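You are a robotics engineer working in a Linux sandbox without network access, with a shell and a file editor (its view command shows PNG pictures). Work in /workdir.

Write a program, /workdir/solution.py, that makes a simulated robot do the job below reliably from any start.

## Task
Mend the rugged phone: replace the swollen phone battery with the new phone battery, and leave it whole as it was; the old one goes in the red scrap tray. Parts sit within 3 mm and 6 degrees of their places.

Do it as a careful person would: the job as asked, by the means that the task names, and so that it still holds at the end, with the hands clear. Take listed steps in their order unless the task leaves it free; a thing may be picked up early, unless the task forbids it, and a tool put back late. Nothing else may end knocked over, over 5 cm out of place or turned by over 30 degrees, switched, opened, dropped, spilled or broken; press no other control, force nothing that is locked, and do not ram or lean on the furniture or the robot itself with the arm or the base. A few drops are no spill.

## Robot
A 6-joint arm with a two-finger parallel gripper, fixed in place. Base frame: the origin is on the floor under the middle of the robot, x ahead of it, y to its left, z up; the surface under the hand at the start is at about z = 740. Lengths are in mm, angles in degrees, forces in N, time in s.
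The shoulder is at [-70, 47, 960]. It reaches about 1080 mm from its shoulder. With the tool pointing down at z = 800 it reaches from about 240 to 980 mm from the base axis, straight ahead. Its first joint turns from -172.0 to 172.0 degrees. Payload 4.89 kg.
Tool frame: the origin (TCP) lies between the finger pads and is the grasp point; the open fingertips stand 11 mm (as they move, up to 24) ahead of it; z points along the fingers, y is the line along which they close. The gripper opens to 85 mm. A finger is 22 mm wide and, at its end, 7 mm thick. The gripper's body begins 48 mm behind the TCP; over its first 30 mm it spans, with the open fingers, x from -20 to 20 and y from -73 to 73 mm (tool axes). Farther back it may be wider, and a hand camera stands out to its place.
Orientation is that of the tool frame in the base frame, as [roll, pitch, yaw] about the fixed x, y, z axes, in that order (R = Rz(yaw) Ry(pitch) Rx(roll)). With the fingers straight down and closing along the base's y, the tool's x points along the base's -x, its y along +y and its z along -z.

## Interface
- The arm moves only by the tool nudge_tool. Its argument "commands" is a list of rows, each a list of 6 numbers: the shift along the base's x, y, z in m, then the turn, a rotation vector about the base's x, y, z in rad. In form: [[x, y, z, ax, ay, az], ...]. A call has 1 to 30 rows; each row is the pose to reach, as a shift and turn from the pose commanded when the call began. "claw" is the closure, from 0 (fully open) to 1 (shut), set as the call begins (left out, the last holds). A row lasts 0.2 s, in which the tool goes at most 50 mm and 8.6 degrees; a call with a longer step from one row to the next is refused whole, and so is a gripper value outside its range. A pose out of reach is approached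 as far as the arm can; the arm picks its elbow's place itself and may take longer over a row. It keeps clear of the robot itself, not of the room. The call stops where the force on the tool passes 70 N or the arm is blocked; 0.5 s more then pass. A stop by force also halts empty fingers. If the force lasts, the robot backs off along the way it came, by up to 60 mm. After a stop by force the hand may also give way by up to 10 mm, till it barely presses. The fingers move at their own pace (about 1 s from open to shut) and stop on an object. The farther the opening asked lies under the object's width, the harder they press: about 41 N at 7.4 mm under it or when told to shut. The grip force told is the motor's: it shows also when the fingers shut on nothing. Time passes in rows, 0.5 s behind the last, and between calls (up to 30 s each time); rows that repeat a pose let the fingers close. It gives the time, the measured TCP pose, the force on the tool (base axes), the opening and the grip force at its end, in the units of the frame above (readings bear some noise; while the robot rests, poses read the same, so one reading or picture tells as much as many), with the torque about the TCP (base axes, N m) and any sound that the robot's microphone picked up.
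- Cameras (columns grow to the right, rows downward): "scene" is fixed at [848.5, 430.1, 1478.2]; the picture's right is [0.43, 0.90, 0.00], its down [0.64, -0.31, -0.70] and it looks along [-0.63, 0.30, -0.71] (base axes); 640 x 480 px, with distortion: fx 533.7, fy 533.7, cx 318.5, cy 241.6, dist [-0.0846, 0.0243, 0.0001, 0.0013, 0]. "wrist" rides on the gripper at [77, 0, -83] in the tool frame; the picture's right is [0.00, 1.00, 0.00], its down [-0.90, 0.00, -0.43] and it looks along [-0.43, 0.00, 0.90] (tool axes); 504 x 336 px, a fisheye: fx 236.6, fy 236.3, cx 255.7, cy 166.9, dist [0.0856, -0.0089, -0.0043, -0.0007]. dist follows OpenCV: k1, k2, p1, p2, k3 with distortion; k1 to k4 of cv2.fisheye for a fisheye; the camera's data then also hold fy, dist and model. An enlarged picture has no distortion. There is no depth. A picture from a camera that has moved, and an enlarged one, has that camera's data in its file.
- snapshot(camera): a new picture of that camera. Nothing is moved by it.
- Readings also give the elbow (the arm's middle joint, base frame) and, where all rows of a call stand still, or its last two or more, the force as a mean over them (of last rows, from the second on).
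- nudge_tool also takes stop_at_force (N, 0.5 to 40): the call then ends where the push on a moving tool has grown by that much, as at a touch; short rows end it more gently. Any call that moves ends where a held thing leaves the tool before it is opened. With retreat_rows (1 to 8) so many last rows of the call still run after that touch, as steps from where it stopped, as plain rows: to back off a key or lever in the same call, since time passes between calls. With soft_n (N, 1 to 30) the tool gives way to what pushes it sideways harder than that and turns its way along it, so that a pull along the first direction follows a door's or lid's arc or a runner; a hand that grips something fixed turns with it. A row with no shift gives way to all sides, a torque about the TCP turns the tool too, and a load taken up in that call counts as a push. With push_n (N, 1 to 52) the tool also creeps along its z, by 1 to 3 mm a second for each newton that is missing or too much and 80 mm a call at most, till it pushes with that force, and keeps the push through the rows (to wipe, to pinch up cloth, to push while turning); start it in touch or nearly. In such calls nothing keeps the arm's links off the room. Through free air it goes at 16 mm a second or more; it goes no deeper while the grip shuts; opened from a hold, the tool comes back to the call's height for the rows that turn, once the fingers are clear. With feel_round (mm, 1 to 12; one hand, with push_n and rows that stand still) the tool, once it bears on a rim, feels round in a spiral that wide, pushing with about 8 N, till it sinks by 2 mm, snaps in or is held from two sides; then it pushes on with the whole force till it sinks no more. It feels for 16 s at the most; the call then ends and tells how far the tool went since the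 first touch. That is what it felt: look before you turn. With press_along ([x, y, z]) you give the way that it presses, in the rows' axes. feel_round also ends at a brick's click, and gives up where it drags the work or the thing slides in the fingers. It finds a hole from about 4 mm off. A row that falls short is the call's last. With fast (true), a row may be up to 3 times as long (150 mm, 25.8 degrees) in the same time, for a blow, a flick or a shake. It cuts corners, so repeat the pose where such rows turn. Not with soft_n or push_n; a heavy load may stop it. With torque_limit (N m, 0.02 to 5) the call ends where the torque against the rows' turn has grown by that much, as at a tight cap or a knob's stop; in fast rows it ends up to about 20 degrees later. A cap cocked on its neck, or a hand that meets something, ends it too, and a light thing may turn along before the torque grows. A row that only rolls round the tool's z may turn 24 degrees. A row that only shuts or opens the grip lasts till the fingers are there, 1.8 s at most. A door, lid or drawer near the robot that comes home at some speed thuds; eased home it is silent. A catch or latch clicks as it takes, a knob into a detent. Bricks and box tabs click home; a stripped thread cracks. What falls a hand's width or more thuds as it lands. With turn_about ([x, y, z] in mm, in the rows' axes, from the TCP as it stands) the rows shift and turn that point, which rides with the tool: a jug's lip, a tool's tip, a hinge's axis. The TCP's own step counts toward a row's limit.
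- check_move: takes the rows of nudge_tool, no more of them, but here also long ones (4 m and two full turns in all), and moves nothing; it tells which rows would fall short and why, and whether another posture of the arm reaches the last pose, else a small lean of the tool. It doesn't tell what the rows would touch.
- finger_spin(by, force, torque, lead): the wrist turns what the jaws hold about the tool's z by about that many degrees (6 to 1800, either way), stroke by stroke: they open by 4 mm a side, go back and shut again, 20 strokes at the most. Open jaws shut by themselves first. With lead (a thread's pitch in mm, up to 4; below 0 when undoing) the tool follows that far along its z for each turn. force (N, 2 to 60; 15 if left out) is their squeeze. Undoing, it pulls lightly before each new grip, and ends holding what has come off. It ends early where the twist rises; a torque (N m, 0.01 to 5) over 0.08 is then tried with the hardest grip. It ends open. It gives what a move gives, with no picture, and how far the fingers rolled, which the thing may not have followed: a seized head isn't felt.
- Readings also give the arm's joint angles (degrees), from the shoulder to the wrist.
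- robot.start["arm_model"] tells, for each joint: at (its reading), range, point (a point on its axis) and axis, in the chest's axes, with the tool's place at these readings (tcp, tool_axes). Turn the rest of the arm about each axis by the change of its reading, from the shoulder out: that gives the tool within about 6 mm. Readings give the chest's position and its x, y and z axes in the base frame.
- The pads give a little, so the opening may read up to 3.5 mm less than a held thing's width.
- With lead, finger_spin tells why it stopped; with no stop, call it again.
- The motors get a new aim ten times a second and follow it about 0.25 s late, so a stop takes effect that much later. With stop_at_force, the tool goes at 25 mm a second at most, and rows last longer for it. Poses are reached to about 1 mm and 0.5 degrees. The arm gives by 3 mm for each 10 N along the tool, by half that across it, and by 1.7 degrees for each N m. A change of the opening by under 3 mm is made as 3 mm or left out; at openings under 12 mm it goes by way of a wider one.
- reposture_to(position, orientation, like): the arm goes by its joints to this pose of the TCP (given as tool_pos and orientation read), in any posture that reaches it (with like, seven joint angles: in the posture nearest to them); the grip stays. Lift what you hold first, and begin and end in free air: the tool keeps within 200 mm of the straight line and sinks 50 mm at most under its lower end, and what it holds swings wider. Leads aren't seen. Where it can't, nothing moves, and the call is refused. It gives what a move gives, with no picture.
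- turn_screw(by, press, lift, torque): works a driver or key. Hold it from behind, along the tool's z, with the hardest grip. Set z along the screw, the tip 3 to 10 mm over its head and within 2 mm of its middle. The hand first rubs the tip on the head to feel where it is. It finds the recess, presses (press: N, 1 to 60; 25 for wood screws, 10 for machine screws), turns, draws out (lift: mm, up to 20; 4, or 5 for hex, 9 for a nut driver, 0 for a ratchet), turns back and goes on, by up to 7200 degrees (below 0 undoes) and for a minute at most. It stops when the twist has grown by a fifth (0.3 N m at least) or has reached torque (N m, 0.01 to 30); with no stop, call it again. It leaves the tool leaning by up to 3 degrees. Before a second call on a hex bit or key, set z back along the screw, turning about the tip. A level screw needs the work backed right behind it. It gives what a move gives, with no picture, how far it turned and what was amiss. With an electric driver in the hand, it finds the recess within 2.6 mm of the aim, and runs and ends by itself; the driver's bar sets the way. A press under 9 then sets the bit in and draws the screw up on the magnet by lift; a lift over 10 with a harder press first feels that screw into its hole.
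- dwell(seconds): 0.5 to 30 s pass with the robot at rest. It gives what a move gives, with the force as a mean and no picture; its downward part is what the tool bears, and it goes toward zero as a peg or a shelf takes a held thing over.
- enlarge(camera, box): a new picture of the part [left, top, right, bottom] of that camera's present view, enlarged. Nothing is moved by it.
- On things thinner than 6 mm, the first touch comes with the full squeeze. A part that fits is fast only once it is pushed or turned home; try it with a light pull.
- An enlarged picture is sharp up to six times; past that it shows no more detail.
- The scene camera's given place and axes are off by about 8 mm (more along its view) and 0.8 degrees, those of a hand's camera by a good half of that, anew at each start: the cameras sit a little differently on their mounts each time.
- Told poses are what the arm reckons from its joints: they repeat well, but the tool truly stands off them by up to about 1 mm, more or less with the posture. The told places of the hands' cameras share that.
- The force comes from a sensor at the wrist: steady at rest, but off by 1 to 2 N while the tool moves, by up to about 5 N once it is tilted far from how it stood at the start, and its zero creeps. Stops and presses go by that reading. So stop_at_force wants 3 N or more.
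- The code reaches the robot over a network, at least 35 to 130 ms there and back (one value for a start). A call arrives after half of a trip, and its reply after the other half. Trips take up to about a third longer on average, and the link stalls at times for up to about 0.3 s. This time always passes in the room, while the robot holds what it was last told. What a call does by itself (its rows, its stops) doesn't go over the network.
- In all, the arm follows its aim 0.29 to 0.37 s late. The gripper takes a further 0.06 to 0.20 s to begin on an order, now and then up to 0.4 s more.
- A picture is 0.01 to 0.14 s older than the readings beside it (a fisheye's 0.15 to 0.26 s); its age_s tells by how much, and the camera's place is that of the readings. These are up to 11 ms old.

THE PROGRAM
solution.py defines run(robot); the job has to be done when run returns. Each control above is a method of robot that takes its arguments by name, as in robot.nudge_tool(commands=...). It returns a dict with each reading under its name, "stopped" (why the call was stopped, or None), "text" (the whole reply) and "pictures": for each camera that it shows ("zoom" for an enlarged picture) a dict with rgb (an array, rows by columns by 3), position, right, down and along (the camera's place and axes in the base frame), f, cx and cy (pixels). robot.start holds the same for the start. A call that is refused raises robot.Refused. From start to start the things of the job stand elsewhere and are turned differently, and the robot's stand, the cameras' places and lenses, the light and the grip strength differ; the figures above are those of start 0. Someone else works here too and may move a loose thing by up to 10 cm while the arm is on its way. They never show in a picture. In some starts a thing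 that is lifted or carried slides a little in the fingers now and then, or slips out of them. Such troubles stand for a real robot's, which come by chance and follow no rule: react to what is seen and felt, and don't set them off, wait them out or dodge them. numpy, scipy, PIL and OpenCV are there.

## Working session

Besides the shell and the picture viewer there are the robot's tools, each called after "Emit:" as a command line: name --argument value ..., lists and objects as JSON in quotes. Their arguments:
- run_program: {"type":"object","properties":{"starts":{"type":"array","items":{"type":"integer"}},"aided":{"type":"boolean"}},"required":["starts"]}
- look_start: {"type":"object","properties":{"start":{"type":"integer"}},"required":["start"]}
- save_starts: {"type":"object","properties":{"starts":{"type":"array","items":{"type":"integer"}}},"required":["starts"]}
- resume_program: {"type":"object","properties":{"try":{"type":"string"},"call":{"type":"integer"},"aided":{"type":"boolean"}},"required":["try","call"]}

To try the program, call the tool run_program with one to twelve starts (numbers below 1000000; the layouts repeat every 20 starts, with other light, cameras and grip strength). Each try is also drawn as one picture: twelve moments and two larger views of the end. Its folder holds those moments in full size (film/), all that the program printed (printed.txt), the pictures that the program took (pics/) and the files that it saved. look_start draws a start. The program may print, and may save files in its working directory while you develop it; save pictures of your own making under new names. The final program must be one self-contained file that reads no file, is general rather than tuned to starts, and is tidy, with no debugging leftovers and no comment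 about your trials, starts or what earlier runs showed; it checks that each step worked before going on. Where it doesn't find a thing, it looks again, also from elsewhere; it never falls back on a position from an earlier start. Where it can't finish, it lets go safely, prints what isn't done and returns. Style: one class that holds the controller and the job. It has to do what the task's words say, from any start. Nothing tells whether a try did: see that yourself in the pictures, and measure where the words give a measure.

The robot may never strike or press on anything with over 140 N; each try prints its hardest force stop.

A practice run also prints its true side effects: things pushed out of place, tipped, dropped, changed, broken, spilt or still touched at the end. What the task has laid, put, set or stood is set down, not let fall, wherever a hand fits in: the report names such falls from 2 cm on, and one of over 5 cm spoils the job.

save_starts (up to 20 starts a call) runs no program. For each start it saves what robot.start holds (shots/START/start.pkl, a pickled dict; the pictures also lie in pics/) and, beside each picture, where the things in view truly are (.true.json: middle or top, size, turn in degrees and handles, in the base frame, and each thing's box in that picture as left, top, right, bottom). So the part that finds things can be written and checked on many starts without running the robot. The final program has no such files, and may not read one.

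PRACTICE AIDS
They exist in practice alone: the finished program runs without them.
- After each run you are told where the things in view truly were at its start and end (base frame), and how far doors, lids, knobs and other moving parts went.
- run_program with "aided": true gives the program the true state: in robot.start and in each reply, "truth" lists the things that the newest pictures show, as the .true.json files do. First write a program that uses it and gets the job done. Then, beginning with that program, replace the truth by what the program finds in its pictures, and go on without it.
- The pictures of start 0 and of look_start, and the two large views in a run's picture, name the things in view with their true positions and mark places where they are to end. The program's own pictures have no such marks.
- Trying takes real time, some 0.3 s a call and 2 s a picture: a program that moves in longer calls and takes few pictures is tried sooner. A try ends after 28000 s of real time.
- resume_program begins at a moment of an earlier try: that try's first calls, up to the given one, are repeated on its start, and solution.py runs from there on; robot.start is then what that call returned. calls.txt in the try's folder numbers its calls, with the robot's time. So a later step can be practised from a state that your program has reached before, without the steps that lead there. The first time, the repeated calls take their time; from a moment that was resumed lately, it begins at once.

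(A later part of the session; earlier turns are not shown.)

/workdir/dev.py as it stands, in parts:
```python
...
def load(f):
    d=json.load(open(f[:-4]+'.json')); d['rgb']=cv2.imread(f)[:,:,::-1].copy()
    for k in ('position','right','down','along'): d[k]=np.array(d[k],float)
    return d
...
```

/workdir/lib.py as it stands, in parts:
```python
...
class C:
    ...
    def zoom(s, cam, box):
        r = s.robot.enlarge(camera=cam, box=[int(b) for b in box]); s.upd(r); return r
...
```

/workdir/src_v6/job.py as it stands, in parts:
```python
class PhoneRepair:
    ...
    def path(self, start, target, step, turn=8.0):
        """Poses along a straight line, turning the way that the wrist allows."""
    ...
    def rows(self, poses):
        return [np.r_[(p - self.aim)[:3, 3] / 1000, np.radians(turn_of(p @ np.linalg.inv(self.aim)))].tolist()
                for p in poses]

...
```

Emit:
run_program --starts '[212,213,214,215,216,217,218,219,220,221,222,223]'

```text
start 212: the program ran to its end; ended at 360 s after 250 calls; force stops 0; side effects: none; picture: runs/034_start212/film.png
truly, at the start (base frame, mm): new phone battery middle [348.0, 719.0, 744.0], turned -20.0 degrees; phone back cover middle [310.0, 595.0, 776.0], turned 0.0 degrees; red scrap tray top [535.0, 610.0, 744.0], turned 0.0 degrees
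truly, at the end (base frame, mm): phone back cover middle [310.0, 595.0, 776.0], turned 0.0 degrees; swollen phone battery middle [535.0, 610.0, 748.0], turned 0.0 degrees; red scrap tray top [535.0, 610.0, 744.0], turned 0.0 degrees; scrap tray middle [535.0, 610.0, 751.0], turned 0.0 degrees; speed controller middle [735.0, 570.0, 744.0], turned 0.0 degrees; flight controller middle [735.0, 660.0, 744.0], turned 0.0 degrees; drone camera middle [735.0, 733.0, 752.0], turned 0.0 degrees; motor arm middle [856.0, 620.0, 757.0], turned 178.0 degrees; motor arm middle [856.0, 562.0, 757.0], turned -178.0 degrees; motor arm middle [856.0, 685.0, 757.0], turned -179.0 degrees; motor arm middle [856.0, 745.0, 757.0], turned 179.0 degrees; leaflet middle [309.0, 869.0, 873.0], turned 1.0 degrees
Done: find the phone.
Done: take off the back cover.
Done: take off the connector shield.
Done: unplug the battery connector.
Done: put the swollen battery in the scrap tray.
Done: put in the new battery.
Done: plug in the battery connector.
Done: fit the connector shield.
Done: fit the back cover.
Done: see that the swollen battery is still in the tray.

start 213: the program ran to its end; ended at 401 s after 280 calls; force stops 0; side effects: none; picture: runs/034_start213/film.png
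truly, at the start (base frame, mm): new phone battery middle [149.0, 565.0, 744.0], turned 28.0 degrees; phone back cover middle [360.0, 595.0, 776.0], turned 0.0 degrees; red scrap tray top [585.0, 610.0, 744.0], turned 0.0 degrees; scrap tray middle [585.0, 610.0, 751.0], turned 0.0 degrees
truly, at the end (base frame, mm): phone back cover middle [360.0, 595.0, 776.0], turned 0.0 degrees; swollen phone battery middle [585.0, 609.0, 748.0], turned -180.0 degrees; red scrap tray top [585.0, 610.0, 744.0], turned 0.0 degrees; scrap tray middle [585.0, 610.0, 751.0], turned 0.0 degrees; speed controller middle [785.0, 570.0, 744.0], turned 0.0 degrees; flight controller middle [785.0, 660.0, 744.0], turned 0.0 degrees; drone camera middle [785.0, 732.0, 752.0], turned 0.0 degrees; motor arm middle [906.0, 620.0, 757.0], turned 178.0 degrees; motor arm middle [906.0, 561.0, 757.0], turned -178.0 degrees; motor arm middle [906.0, 684.0, 757.0], turned -179.0 degrees; motor arm middle [906.0, 745.0, 757.0], turned 179.0 degrees; leaflet middle [290.0, 869.0, 873.0], turned 15.0 degrees
Done: find the phone.
Done: take off the back cover.
Done: take off the connector shield.
Done: unplug the battery connector.
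Trying again: the swollen battery slipped out of the fingers.
Done: put the swollen battery in the scrap tray.
Done: put in the new battery.
Done: plug in the battery connector.
Done: fit the connector shield.
Done: fit the back cover.
Done: see that the swollen battery is still in the tray.

start 214: the program ran to its end; ended at 347 s after 243 calls; force stops 0; side effects: none; picture: runs/034_start214/film.png
truly, at the start (base frame, mm): new phone battery middle [200.0, 369.0, 744.0], turned 27.0 degrees; phone back cover middle [260.0, 545.0, 776.0], turned 0.0 degrees; red scrap tray top [485.0, 560.0, 744.0], turned 0.0 degrees; leaflet middle [320.0, 765.0, 873.0], turned 12.0 degrees; scrap tray middle [485.0, 560.0, 751.0], turned 0.0 degrees
truly, at the end (base frame, mm): phone back cover middle [260.0, 545.0, 776.0], turned 0.0 degrees; swollen phone battery middle [485.0, 560.0, 748.0], turned 0.0 degrees; red scrap tray top [485.0, 560.0, 744.0], turned 0.0 degrees; scrap tray middle [485.0, 560.0, 751.0], turned 0.0 degrees; speed controller middle [685.0, 520.0, 744.0], turned 0.0 degrees; flight controller middle [685.0, 610.0, 744.0], turned 0.0 degrees; drone camera middle [685.0, 682.0, 752.0], turned 0.0 degrees; leaflet middle [320.0, 765.0, 873.0], turned 12.0 degrees; motor arm middle [806.0, 570.0, 757.0], turned 178.0 degrees; motor arm middle [806.0, 511.0, 757.0], turned -178.0 degrees; motor arm middle [806.0, 635.0, 757.0], turned -179.0 degrees; motor arm middle [806.0, 695.0, 757.0], turned 179.0 degrees
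Done: find the phone.
Done: take off the back cover.
Done: take off the connector shield.
Done: unplug the battery connector.
Done: put the swollen battery in the scrap tray.
Done: put in the new battery.
Done: plug in the battery connector.
Done: fit the connector shield.
Done: fit the back cover.
Done: see that the swollen battery is still in the tray.

start 215: the program ran to its end; ended at 343 s after 249 calls; force stops 0; side effects: none; picture: runs/034_start215/film.png
truly, at the start (base frame, mm): new phone battery middle [73.0, 646.0, 744.0], turned 74.0 degrees; phone back cover middle [310.0, 645.0, 776.0], turned 0.0 degrees; red scrap tray top [535.0, 660.0, 744.0], turned 0.0 degrees
truly, at the end (base frame, mm): phone back cover middle [310.0, 645.0, 776.0], turned 0.0 degrees; swollen phone battery middle [535.0, 660.0, 748.0], turned 0.0 degrees; red scrap tray top [535.0, 660.0, 744.0], turned 0.0 degrees; scrap tray middle [535.0, 660.0, 751.0], turned 0.0 degrees; speed controller middle [735.0, 620.0, 744.0], turned 0.0 degrees; flight controller middle [735.0, 710.0, 744.0], turned 0.0 degrees; drone camera middle [735.0, 783.0, 752.0], turned 0.0 degrees; motor arm middle [856.0, 670.0, 757.0], turned 178.0 degrees; motor arm middle [856.0, 612.0, 757.0], turned -178.0 degrees; motor arm middle [856.0, 735.0, 757.0], turned -179.0 degrees; motor arm middle [856.0, 795.0, 757.0], turned 179.0 degrees; leaflet middle [208.0, 935.0, 873.0], turned 7.0 degrees
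Done: find the phone.
Done: take off the back cover.
Done: take off the connector shield.
Done: unplug the battery connector.
Done: put the swollen battery in the scrap tray.
Done: put in the new battery.
Done: plug in the battery connector.
Done: fit the connector shield.
Done: fit the back cover.
Done: see that the swollen battery is still in the tray.

start 216: the program ran to its end; ended at 380 s after 270 calls; force stops 0; side effects: none; picture: runs/034_start216/film.png
truly, at the start (base frame, mm): new phone battery middle [358.0, 658.0, 744.0], turned 12.0 degrees; phone back cover middle [310.0, 545.0, 776.0], turned 0.0 degrees; red scrap tray top [535.0, 560.0, 744.0], turned 0.0 degrees; scrap tray middle [535.0, 560.0, 751.0], turned 0.0 degrees; leaflet middle [421.0, 838.0, 873.0], turned -5.0 degrees
truly, at the end (base frame, mm): phone back cover middle [310.0, 545.0, 776.0], turned 0.0 degrees; swollen phone battery middle [535.0, 560.0, 748.0], turned 0.0 degrees; red scrap tray top [535.0, 560.0, 744.0], turned 0.0 degrees; scrap tray middle [535.0, 560.0, 751.0], turned 0.0 degrees; speed controller middle [735.0, 520.0, 744.0], turned 0.0 degrees; flight controller middle [735.0, 610.0, 744.0], turned 0.0 degrees; drone camera middle [735.0, 683.0, 752.0], turned 0.0 degrees; leaflet middle [421.0, 838.0, 873.0], turned -5.0 degrees; motor arm middle [856.0, 570.0, 757.0], turned 178.0 degrees; motor arm middle [856.0, 512.0, 757.0], turned -178.0 degrees; motor arm middle [856.0, 635.0, 757.0], turned -179.0 degrees; motor arm middle [856.0, 695.0, 757.0], turned 179.0 degrees
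Done: find the phone.
Done: take off the back cover.
Done: take off the connector shield.
Done: unplug the battery connector.
Done: put the swollen battery in the scrap tray.
Done: put in the new battery.
Trying again: the fingers didn't close on the battery connector.
Done: plug in the battery connector.
Done: fit the connector shield.
Done: fit the back cover.
Done: see that the swollen battery is still in the tray.

start 217: the program ran to its end; ended at 389 s after 263 calls; force stops 0; side effects: none; picture: runs/034_start217/film.png
truly, at the start (base frame, mm): new phone battery middle [242.0, 540.0, 744.0], turned 165.0 degrees; phone back cover middle [360.0, 695.0, 776.0], turned 0.0 degrees; red scrap tray top [585.0, 710.0, 744.0], turned 0.0 degrees
truly, at the end (base frame, mm): phone back cover middle [360.0, 695.0, 776.0], turned 0.0 degrees; swollen phone battery middle [586.0, 710.0, 748.0], turned 0.0 degrees; red scrap tray top [585.0, 710.0, 744.0], turned 0.0 degrees; scrap tray middle [585.0, 710.0, 751.0], turned 0.0 degrees; speed controller middle [785.0, 670.0, 744.0], turned 0.0 degrees; flight controller middle [785.0, 760.0, 744.0], turned 0.0 degrees; drone camera middle [785.0, 832.0, 752.0], turned 0.0 degrees; leaflet middle [433.0, 944.0, 873.0], turned 16.0 degrees; motor arm middle [906.0, 720.0, 757.0], turned 178.0 degrees; motor arm middle [906.0, 661.0, 757.0], turned -178.0 degrees; motor arm middle [906.0, 784.0, 757.0], turned -179.0 degrees; motor arm middle [906.0, 845.0, 757.0], turned 179.0 degrees
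Done: find the phone.
Done: take off the back cover.
Done: take off the connector shield.
Done: unplug the battery connector.
Done: put the swollen battery in the scrap tray.
Done: put in the new battery.
Done: plug in the battery connector.
Done: fit the connector shield.
Done: fit the back cover.
Done: see that the swollen battery is still in the tray.

start 218: the program ran to its end; ended at 359 s after 260 calls; force stops 0; side effects: none; picture: runs/034_start218/film.png
truly, at the start (base frame, mm): new phone battery middle [69.0, 646.0, 744.0], turned -52.0 degrees; phone back cover middle [310.0, 645.0, 776.0], turned 0.0 degrees; red scrap tray top [535.0, 660.0, 744.0], turned 0.0 degrees
truly, at the end (base frame, mm): phone back cover middle [310.0, 645.0, 776.0], turned 0.0 degrees; swollen phone battery middle [535.0, 660.0, 748.0], turned 0.0 degrees; red scrap tray top [535.0, 660.0, 744.0], turned 0.0 degrees; scrap tray middle [535.0, 660.0, 751.0], turned 0.0 degrees; speed controller middle [735.0, 620.0, 744.0], turned 0.0 degrees; flight controller middle [735.0, 710.0, 744.0], turned 0.0 degrees; drone camera middle [735.0, 783.0, 752.0], turned 0.0 degrees; leaflet middle [391.0, 915.0, 873.0], turned -16.0 degrees; motor arm middle [856.0, 670.0, 757.0], turned 178.0 degrees; motor arm middle [856.0, 612.0, 757.0], turned -178.0 degrees; motor arm middle [856.0, 735.0, 757.0], turned -179.0 degrees; motor arm middle [856.0, 795.0, 757.0], turned 179.0 degrees
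Done: find the phone.
Done: take off the back cover.
Done: take off the connector shield.
Done: unplug the battery connector.
Done: put the swollen battery in the scrap tray.
Done: put in the new battery.
Done: plug in the battery connector.
Done: fit the connector shield.
Done: fit the back cover.
Done: see that the swollen battery is still in the tray.

start 219: the program ran to its end; ended at 355 s after 248 calls; force stops 0; side effects: none; picture: runs/034_start219/film.png
truly, at the start (base frame, mm): new phone battery middle [217.0, 399.0, 744.0], turned 23.0 degrees; phone back cover middle [310.0, 545.0, 776.0], turned 0.0 degrees; red scrap tray top [535.0, 560.0, 744.0], turned 0.0 degrees; scrap tray middle [535.0, 560.0, 751.0], turned 0.0 degrees; speed controller middle [735.0, 520.0, 744.0], turned 0.0 degrees
truly, at the end (base frame, mm): phone back cover middle [310.0, 545.0, 776.0], turned 0.0 degrees; swollen phone battery middle [535.0, 559.0, 748.0], turned 0.0 degrees; red scrap tray top [535.0, 560.0, 744.0], turned 0.0 degrees; scrap tray middle [535.0, 560.0, 751.0], turned 0.0 degrees; speed controller middle [735.0, 520.0, 744.0], turned 0.0 degrees; flight controller middle [735.0, 610.0, 744.0], turned 0.0 degrees; drone camera middle [735.0, 683.0, 752.0], turned 0.0 degrees; motor arm middle [856.0, 570.0, 757.0], turned 178.0 degrees; motor arm middle [856.0, 512.0, 757.0], turned -178.0 degrees; motor arm middle [856.0, 635.0, 757.0], turned -179.0 degrees; motor arm middle [856.0, 695.0, 757.0], turned 179.0 degrees; leaflet middle [275.0, 776.0, 873.0], turned -8.0 degrees
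Done: find the phone.
Done: take off the back cover.
Done: take off the connector shield.
Done: unplug the battery connector.
Done: put the swollen battery in the scrap tray.
Done: put in the new battery.
Done: plug in the battery connector.
Done: fit the connector shield.
Done: fit the back cover.
Done: see that the swollen battery is still in the tray.

start 220: the program ran to its end; ended at 371 s after 267 calls; force stops 0; side effects: none; picture: runs/034_start220/film.png
truly, at the start (base frame, mm): new phone battery middle [57.0, 694.0, 744.0], turned 50.0 degrees; phone back cover middle [310.0, 695.0, 776.0], turned 0.0 degrees; red scrap tray top [535.0, 710.0, 744.0], turned 0.0 degrees
truly, at the end (base frame, mm): phone back cover middle [310.0, 695.0, 776.0], turned 0.0 degrees; swollen phone battery middle [535.0, 710.0, 748.0], turned 0.0 degrees; red scrap tray top [535.0, 710.0, 744.0], turned 0.0 degrees; scrap tray middle [535.0, 710.0, 751.0], turned 0.0 degrees; speed controller middle [735.0, 670.0, 744.0], turned 0.0 degrees; flight controller middle [735.0, 760.0, 744.0], turned 0.0 degrees; leaflet middle [441.0, 948.0, 873.0], turned -2.0 degrees; drone camera middle [735.0, 832.0, 752.0], turned 0.0 degrees; motor arm middle [856.0, 720.0, 757.0], turned 178.0 degrees; motor arm middle [856.0, 661.0, 757.0], turned -178.0 degrees; motor arm middle [856.0, 784.0, 757.0], turned -179.0 degrees; motor arm middle [856.0, 845.0, 757.0], turned 179.0 degrees
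Done: find the phone.
Done: take off the back cover.
Done: take off the connector shield.
Done: unplug the battery connector.
Done: put the swollen battery in the scrap tray.
Done: put in the new battery.
Done: plug in the battery connector.
Done: fit the connector shield.
Done: fit the back cover.
Done: see that the swollen battery is still in the tray.

start 221: the program ran to its end; ended at 362 s after 254 calls; force stops 0; side effects: none; picture: runs/034_start221/film.png
truly, at the start (base frame, mm): new phone battery middle [132.0, 659.0, 744.0], turned -83.0 degrees; phone back cover middle [310.0, 545.0, 776.0], turned 0.0 degrees; red scrap tray top [535.0, 560.0, 744.0], turned 0.0 degrees; scrap tray middle [535.0, 560.0, 751.0], turned 0.0 degrees; leaflet middle [316.0, 853.0, 873.0], turned -7.0 degrees
truly, at the end (base frame, mm): phone back cover middle [310.0, 545.0, 776.0], turned 0.0 degrees; swollen phone battery middle [535.0, 560.0, 748.0], turned 0.0 degrees; red scrap tray top [535.0, 560.0, 744.0], turned 0.0 degrees; scrap tray middle [535.0, 560.0, 751.0], turned 0.0 degrees; speed controller middle [735.0, 520.0, 744.0], turned 0.0 degrees; flight controller middle [735.0, 610.0, 744.0], turned 0.0 degrees; drone camera middle [735.0, 682.0, 752.0], turned 0.0 degrees; motor arm middle [856.0, 570.0, 757.0], turned 178.0 degrees; motor arm middle [856.0, 511.0, 757.0], turned -178.0 degrees; motor arm middle [856.0, 634.0, 757.0], turned -179.0 degrees; motor arm middle [856.0, 695.0, 757.0], turned 179.0 degrees; leaflet middle [316.0, 853.0, 873.0], turned -7.0 degrees
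Done: find the phone.
Done: take off the back cover.
Done: take off the connector shield.
Done: unplug the battery connector.
Done: put the swollen battery in the scrap tray.
Done: put in the new battery.
Done: plug in the battery connector.
Done: fit the connector shield.
Done: fit the back cover.
Done: see that the swollen battery is still in the tray.

start 222: the program ran to its end; ended at 392 s after 274 calls; force stops 0; side effects: none; picture: runs/034_start222/film.png
truly, at the start (base frame, mm): new phone battery middle [266.0, 631.0, 744.0], turned 173.0 degrees; phone back cover middle [260.0, 545.0, 776.0], turned 0.0 degrees; red scrap tray top [485.0, 560.0, 744.0], turned 0.0 degrees; scrap tray middle [485.0, 560.0, 751.0], turned 0.0 degrees; speed controller middle [685.0, 520.0, 744.0], turned 0.0 degrees
truly, at the end (base frame, mm): phone back cover middle [260.0, 545.0, 776.0], turned 0.0 degrees; swollen phone battery middle [485.0, 559.0, 748.0], turned 0.0 degrees; red scrap tray top [485.0, 560.0, 744.0], turned 0.0 degrees; scrap tray middle [485.0, 560.0, 751.0], turned 0.0 degrees; speed controller middle [685.0, 520.0, 744.0], turned 0.0 degrees; flight controller middle [685.0, 610.0, 744.0], turned 0.0 degrees; drone camera middle [685.0, 682.0, 752.0], turned 0.0 degrees; leaflet middle [301.0, 802.0, 873.0], turned -2.0 degrees; motor arm middle [806.0, 570.0, 757.0], turned 178.0 degrees; motor arm middle [806.0, 511.0, 757.0], turned -178.0 degrees; motor arm middle [806.0, 635.0, 757.0], turned -179.0 degrees; motor arm middle [806.0, 695.0, 757.0], turned 179.0 degrees
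Done: find the phone.
Done: take off the back cover.
Done: take off the connector shield.
Done: unplug the battery connector.
Done: put the swollen battery in the scrap tray.
Trying again: the fingers found no room beside the new battery.
Done: put in the new battery.
Done: plug in the battery connector.
Done: fit the connector shield.
Done: fit the back cover.
Done: see that the swollen battery is still in the tray.

start 223: the program ran to its end; ended at 355 s after 258 calls; force stops 0; side effects: none; picture: runs/034_start223/film.png
truly, at the start (base frame, mm): new phone battery middle [-6.0, 434.0, 744.0], turned -150.0 degrees; phone back cover middle [210.0, 545.0, 776.0], turned 0.0 degrees; red scrap tray top [435.0, 560.0, 744.0], turned 0.0 degrees; leaflet middle [87.0, 789.0, 873.0], turned 16.0 degrees
truly, at the end (base frame, mm): phone back cover middle [210.0, 545.0, 776.0], turned 0.0 degrees; swollen phone battery middle [435.0, 560.0, 748.0], turned 0.0 degrees; red scrap tray top [435.0, 560.0, 744.0], turned 0.0 degrees; scrap tray middle [435.0, 560.0, 751.0], turned 0.0 degrees; speed controller middle [635.0, 520.0, 744.0], turned 0.0 degrees; flight controller middle [635.0, 610.0, 744.0], turned 0.0 degrees; drone camera middle [635.0, 682.0, 752.0], turned 0.0 degrees; motor arm middle [756.0, 570.0, 757.0], turned 178.0 degrees; motor arm middle [756.0, 511.0, 757.0], turned -178.0 degrees; motor arm middle [756.0, 635.0, 757.0], turned -179.0 degrees; motor arm middle [756.0, 695.0, 757.0], turned 179.0 degrees; leaflet middle [87.0, 789.0, 873.0], turned 16.0 degrees
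Done: find the phone.
Done: take off the back cover.
Done: take off the connector shield.
Done: unplug the battery connector.
Done: put the swollen battery in the scrap tray.
Done: put in the new battery.
Done: plug in the battery connector.
Done: fit the connector shield.
Done: fit the back cover.
Done: see that the swollen battery is still in the tray.
```

View /workdir/runs/034_start213/film.png

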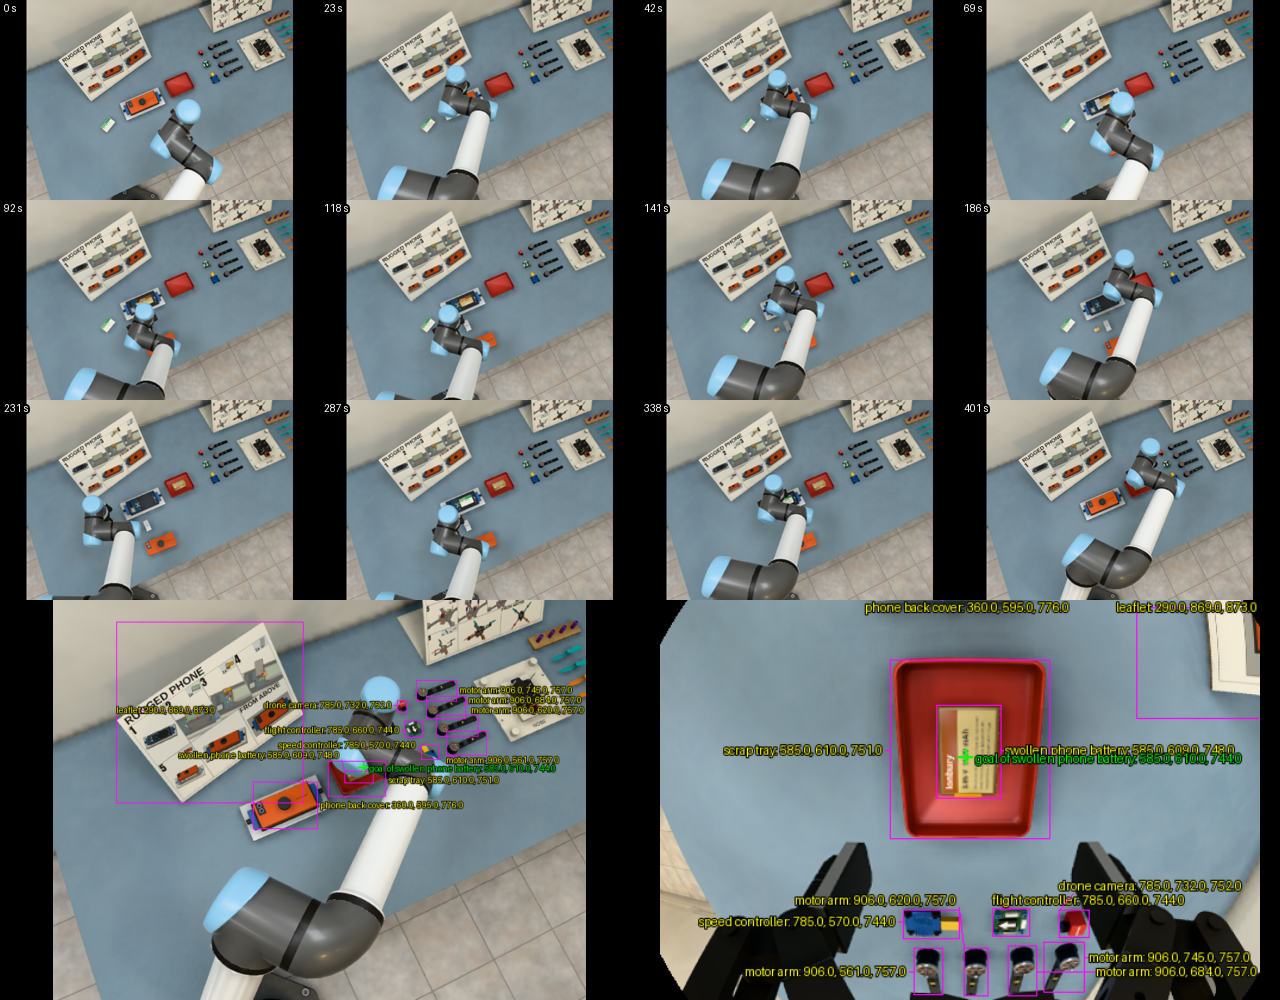

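```bash
cd /workdir && ls runs/034_start213 runs/034_start213/pics | head -80; tail -30 runs/034_start213/calls.txt | cut -c1-200; cat strip.py
```

```text
runs/034_start213:
calls.txt
film
film.png
pics
printed.txt
solution.py

runs/034_start213/pics:
000_scene.json
000_scene.png
000_wrist.json
000_wrist.png
002_zoom.json
002_zoom.png
003_zoom.json
003_zoom.png
005_zoom.json
005_zoom.png
006_zoom.json
006_zoom.png
009_zoom.json
009_zoom.png
011_zoom.json
011_zoom.png
014_zoom.json
014_zoom.png
016_zoom.json
016_zoom.png
019_zoom.json
019_zoom.png
023_zoom.json
023_zoom.png
029_zoom.json
029_zoom.png
032_zoom.json
032_zoom.png
054_zoom.json
054_zoom.png
057_zoom.json
057_zoom.png
059_zoom.json
059_zoom.png
079_zoom.json
079_zoom.png
083_zoom.json
083_zoom.png
087_zoom.json
087_zoom.png
107_zoom.json
107_zoom.png
111_zoom.json
111_zoom.png
112_zoom.json
112_zoom.png
113_zoom.json
113_zoom.png
116_zoom.json
116_zoom.png
117_zoom.json
117_zoom.png
120_zoom.json
120_zoom.png
123_zoom.json
123_zoom.png
137_zoom.json
137_zoom.png
140_zoom.json
140_zoom.png
143_zoom.json
143_zoom.png
146_zoom.json
146_zoom.png
148_zoom.json
148_zoom.png
169_zoom.json
169_zoom.png
174_zoom.json
174_zoom.png
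177_zoom.json
251 362.3 s nudge_tool
252 364.3 s nudge_tool
253 364.4 s enlarge
254 367.0 s nudge_tool
255 368.3 s nudge_tool
256 372.1 s nudge_tool
257 373.4 s nudge_tool
258 373.5 s enlarge
259 375.6 s nudge_tool
260 376.9 s nudge_tool
261 379.0 s nudge_tool
262 380.5 s nudge_tool
263 381.7 s nudge_tool
264 383.4 s nudge_tool
265 385.1 s nudge_tool
266 386.4 s nudge_tool
267 388.0 s nudge_tool
268 389.9 s nudge_tool
269 391.8 s nudge_tool
270 391.9 s enlarge
271 394.2 s nudge_tool
272 394.3 s enlarge
273 394.4 s check_move
274 397.3 s nudge_tool
275 397.3 s enlarge
276 397.5 s check_move
277 398.4 s nudge_tool
278 399.6 s nudge_tool
279 399.7 s enlarge
280 401.0 s nudge_tool
import sys,glob,cv2,numpy as np,os
d=sys.argv[1]; a,b=int(sys.argv[2]),int(sys.argv[3]); W=int(sys.argv[4]) if len(sys.argv)>4 else 280
fs=sorted(glob.glob(d+'/pics/*zoom.png'))
ims=[]
for k,f in enumerate(fs):
    if a<=k<b:
        im=cv2.resize(cv2.imread(f),(W,W),interpolation=cv2.INTER_AREA); cv2.putText(im,'%d:%s'%(k,os.path.basename(f)[:3]),(4,18),0,.6,(0,255,255),2); ims.append(im)
n=1960//W
while len(ims)%n: ims.append(ims[0]*0)
cv2.imwrite(sys.argv[5] if len(sys.argv)>5 else 'v/m.png',np.vstack([np.hstack(ims[i:i+n]) for i in range(0,len(ims),n)])); print(len(fs))
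```

```bash
cd /workdir && cat > verify.py <<'E'
import sys,glob,json,cv2,numpy as np,os
run=int(sys.argv[1]); rows=[]
for d in sorted(glob.glob('runs/%03d_start*'%run)):
    fs=sorted(glob.glob(d+'/pics/*zoom.png'),key=lambda f:int(os.path.basename(f).split('_')[0])); J=[json.load(open(f[:-3]+'json')) for f in fs]
    z=np.array([j['position'][2] for j in J]); wide=[i for i in range(1,len(fs)) if z[i]>1070 and z[i]<1100 and z[i-1]<1000]
    ims=[]
    for i in [w-1 for w in wide[-int(sys.argv[2]) if len(sys.argv)>2 else -4:]]+[len(fs)-1]:
        im=cv2.resize(cv2.imread(fs[i]),(190,190),interpolation=cv2.INTER_AREA); cv2.putText(im,d.split('start')[-1]+':'+os.path.basename(fs[i])[:3],(3,14),0,.45,(0,255,255),1); ims.append(im)
    rows.append(np.hstack(ims))
if len(rows)%2: rows.append(rows[0]*0)
cv2.imwrite('v/m.png',np.vstack([np.hstack(rows[i:i+2]) for i in range(0,len(rows),2)]))
E
python3 verify.py 34
```

```text
(no output)
```

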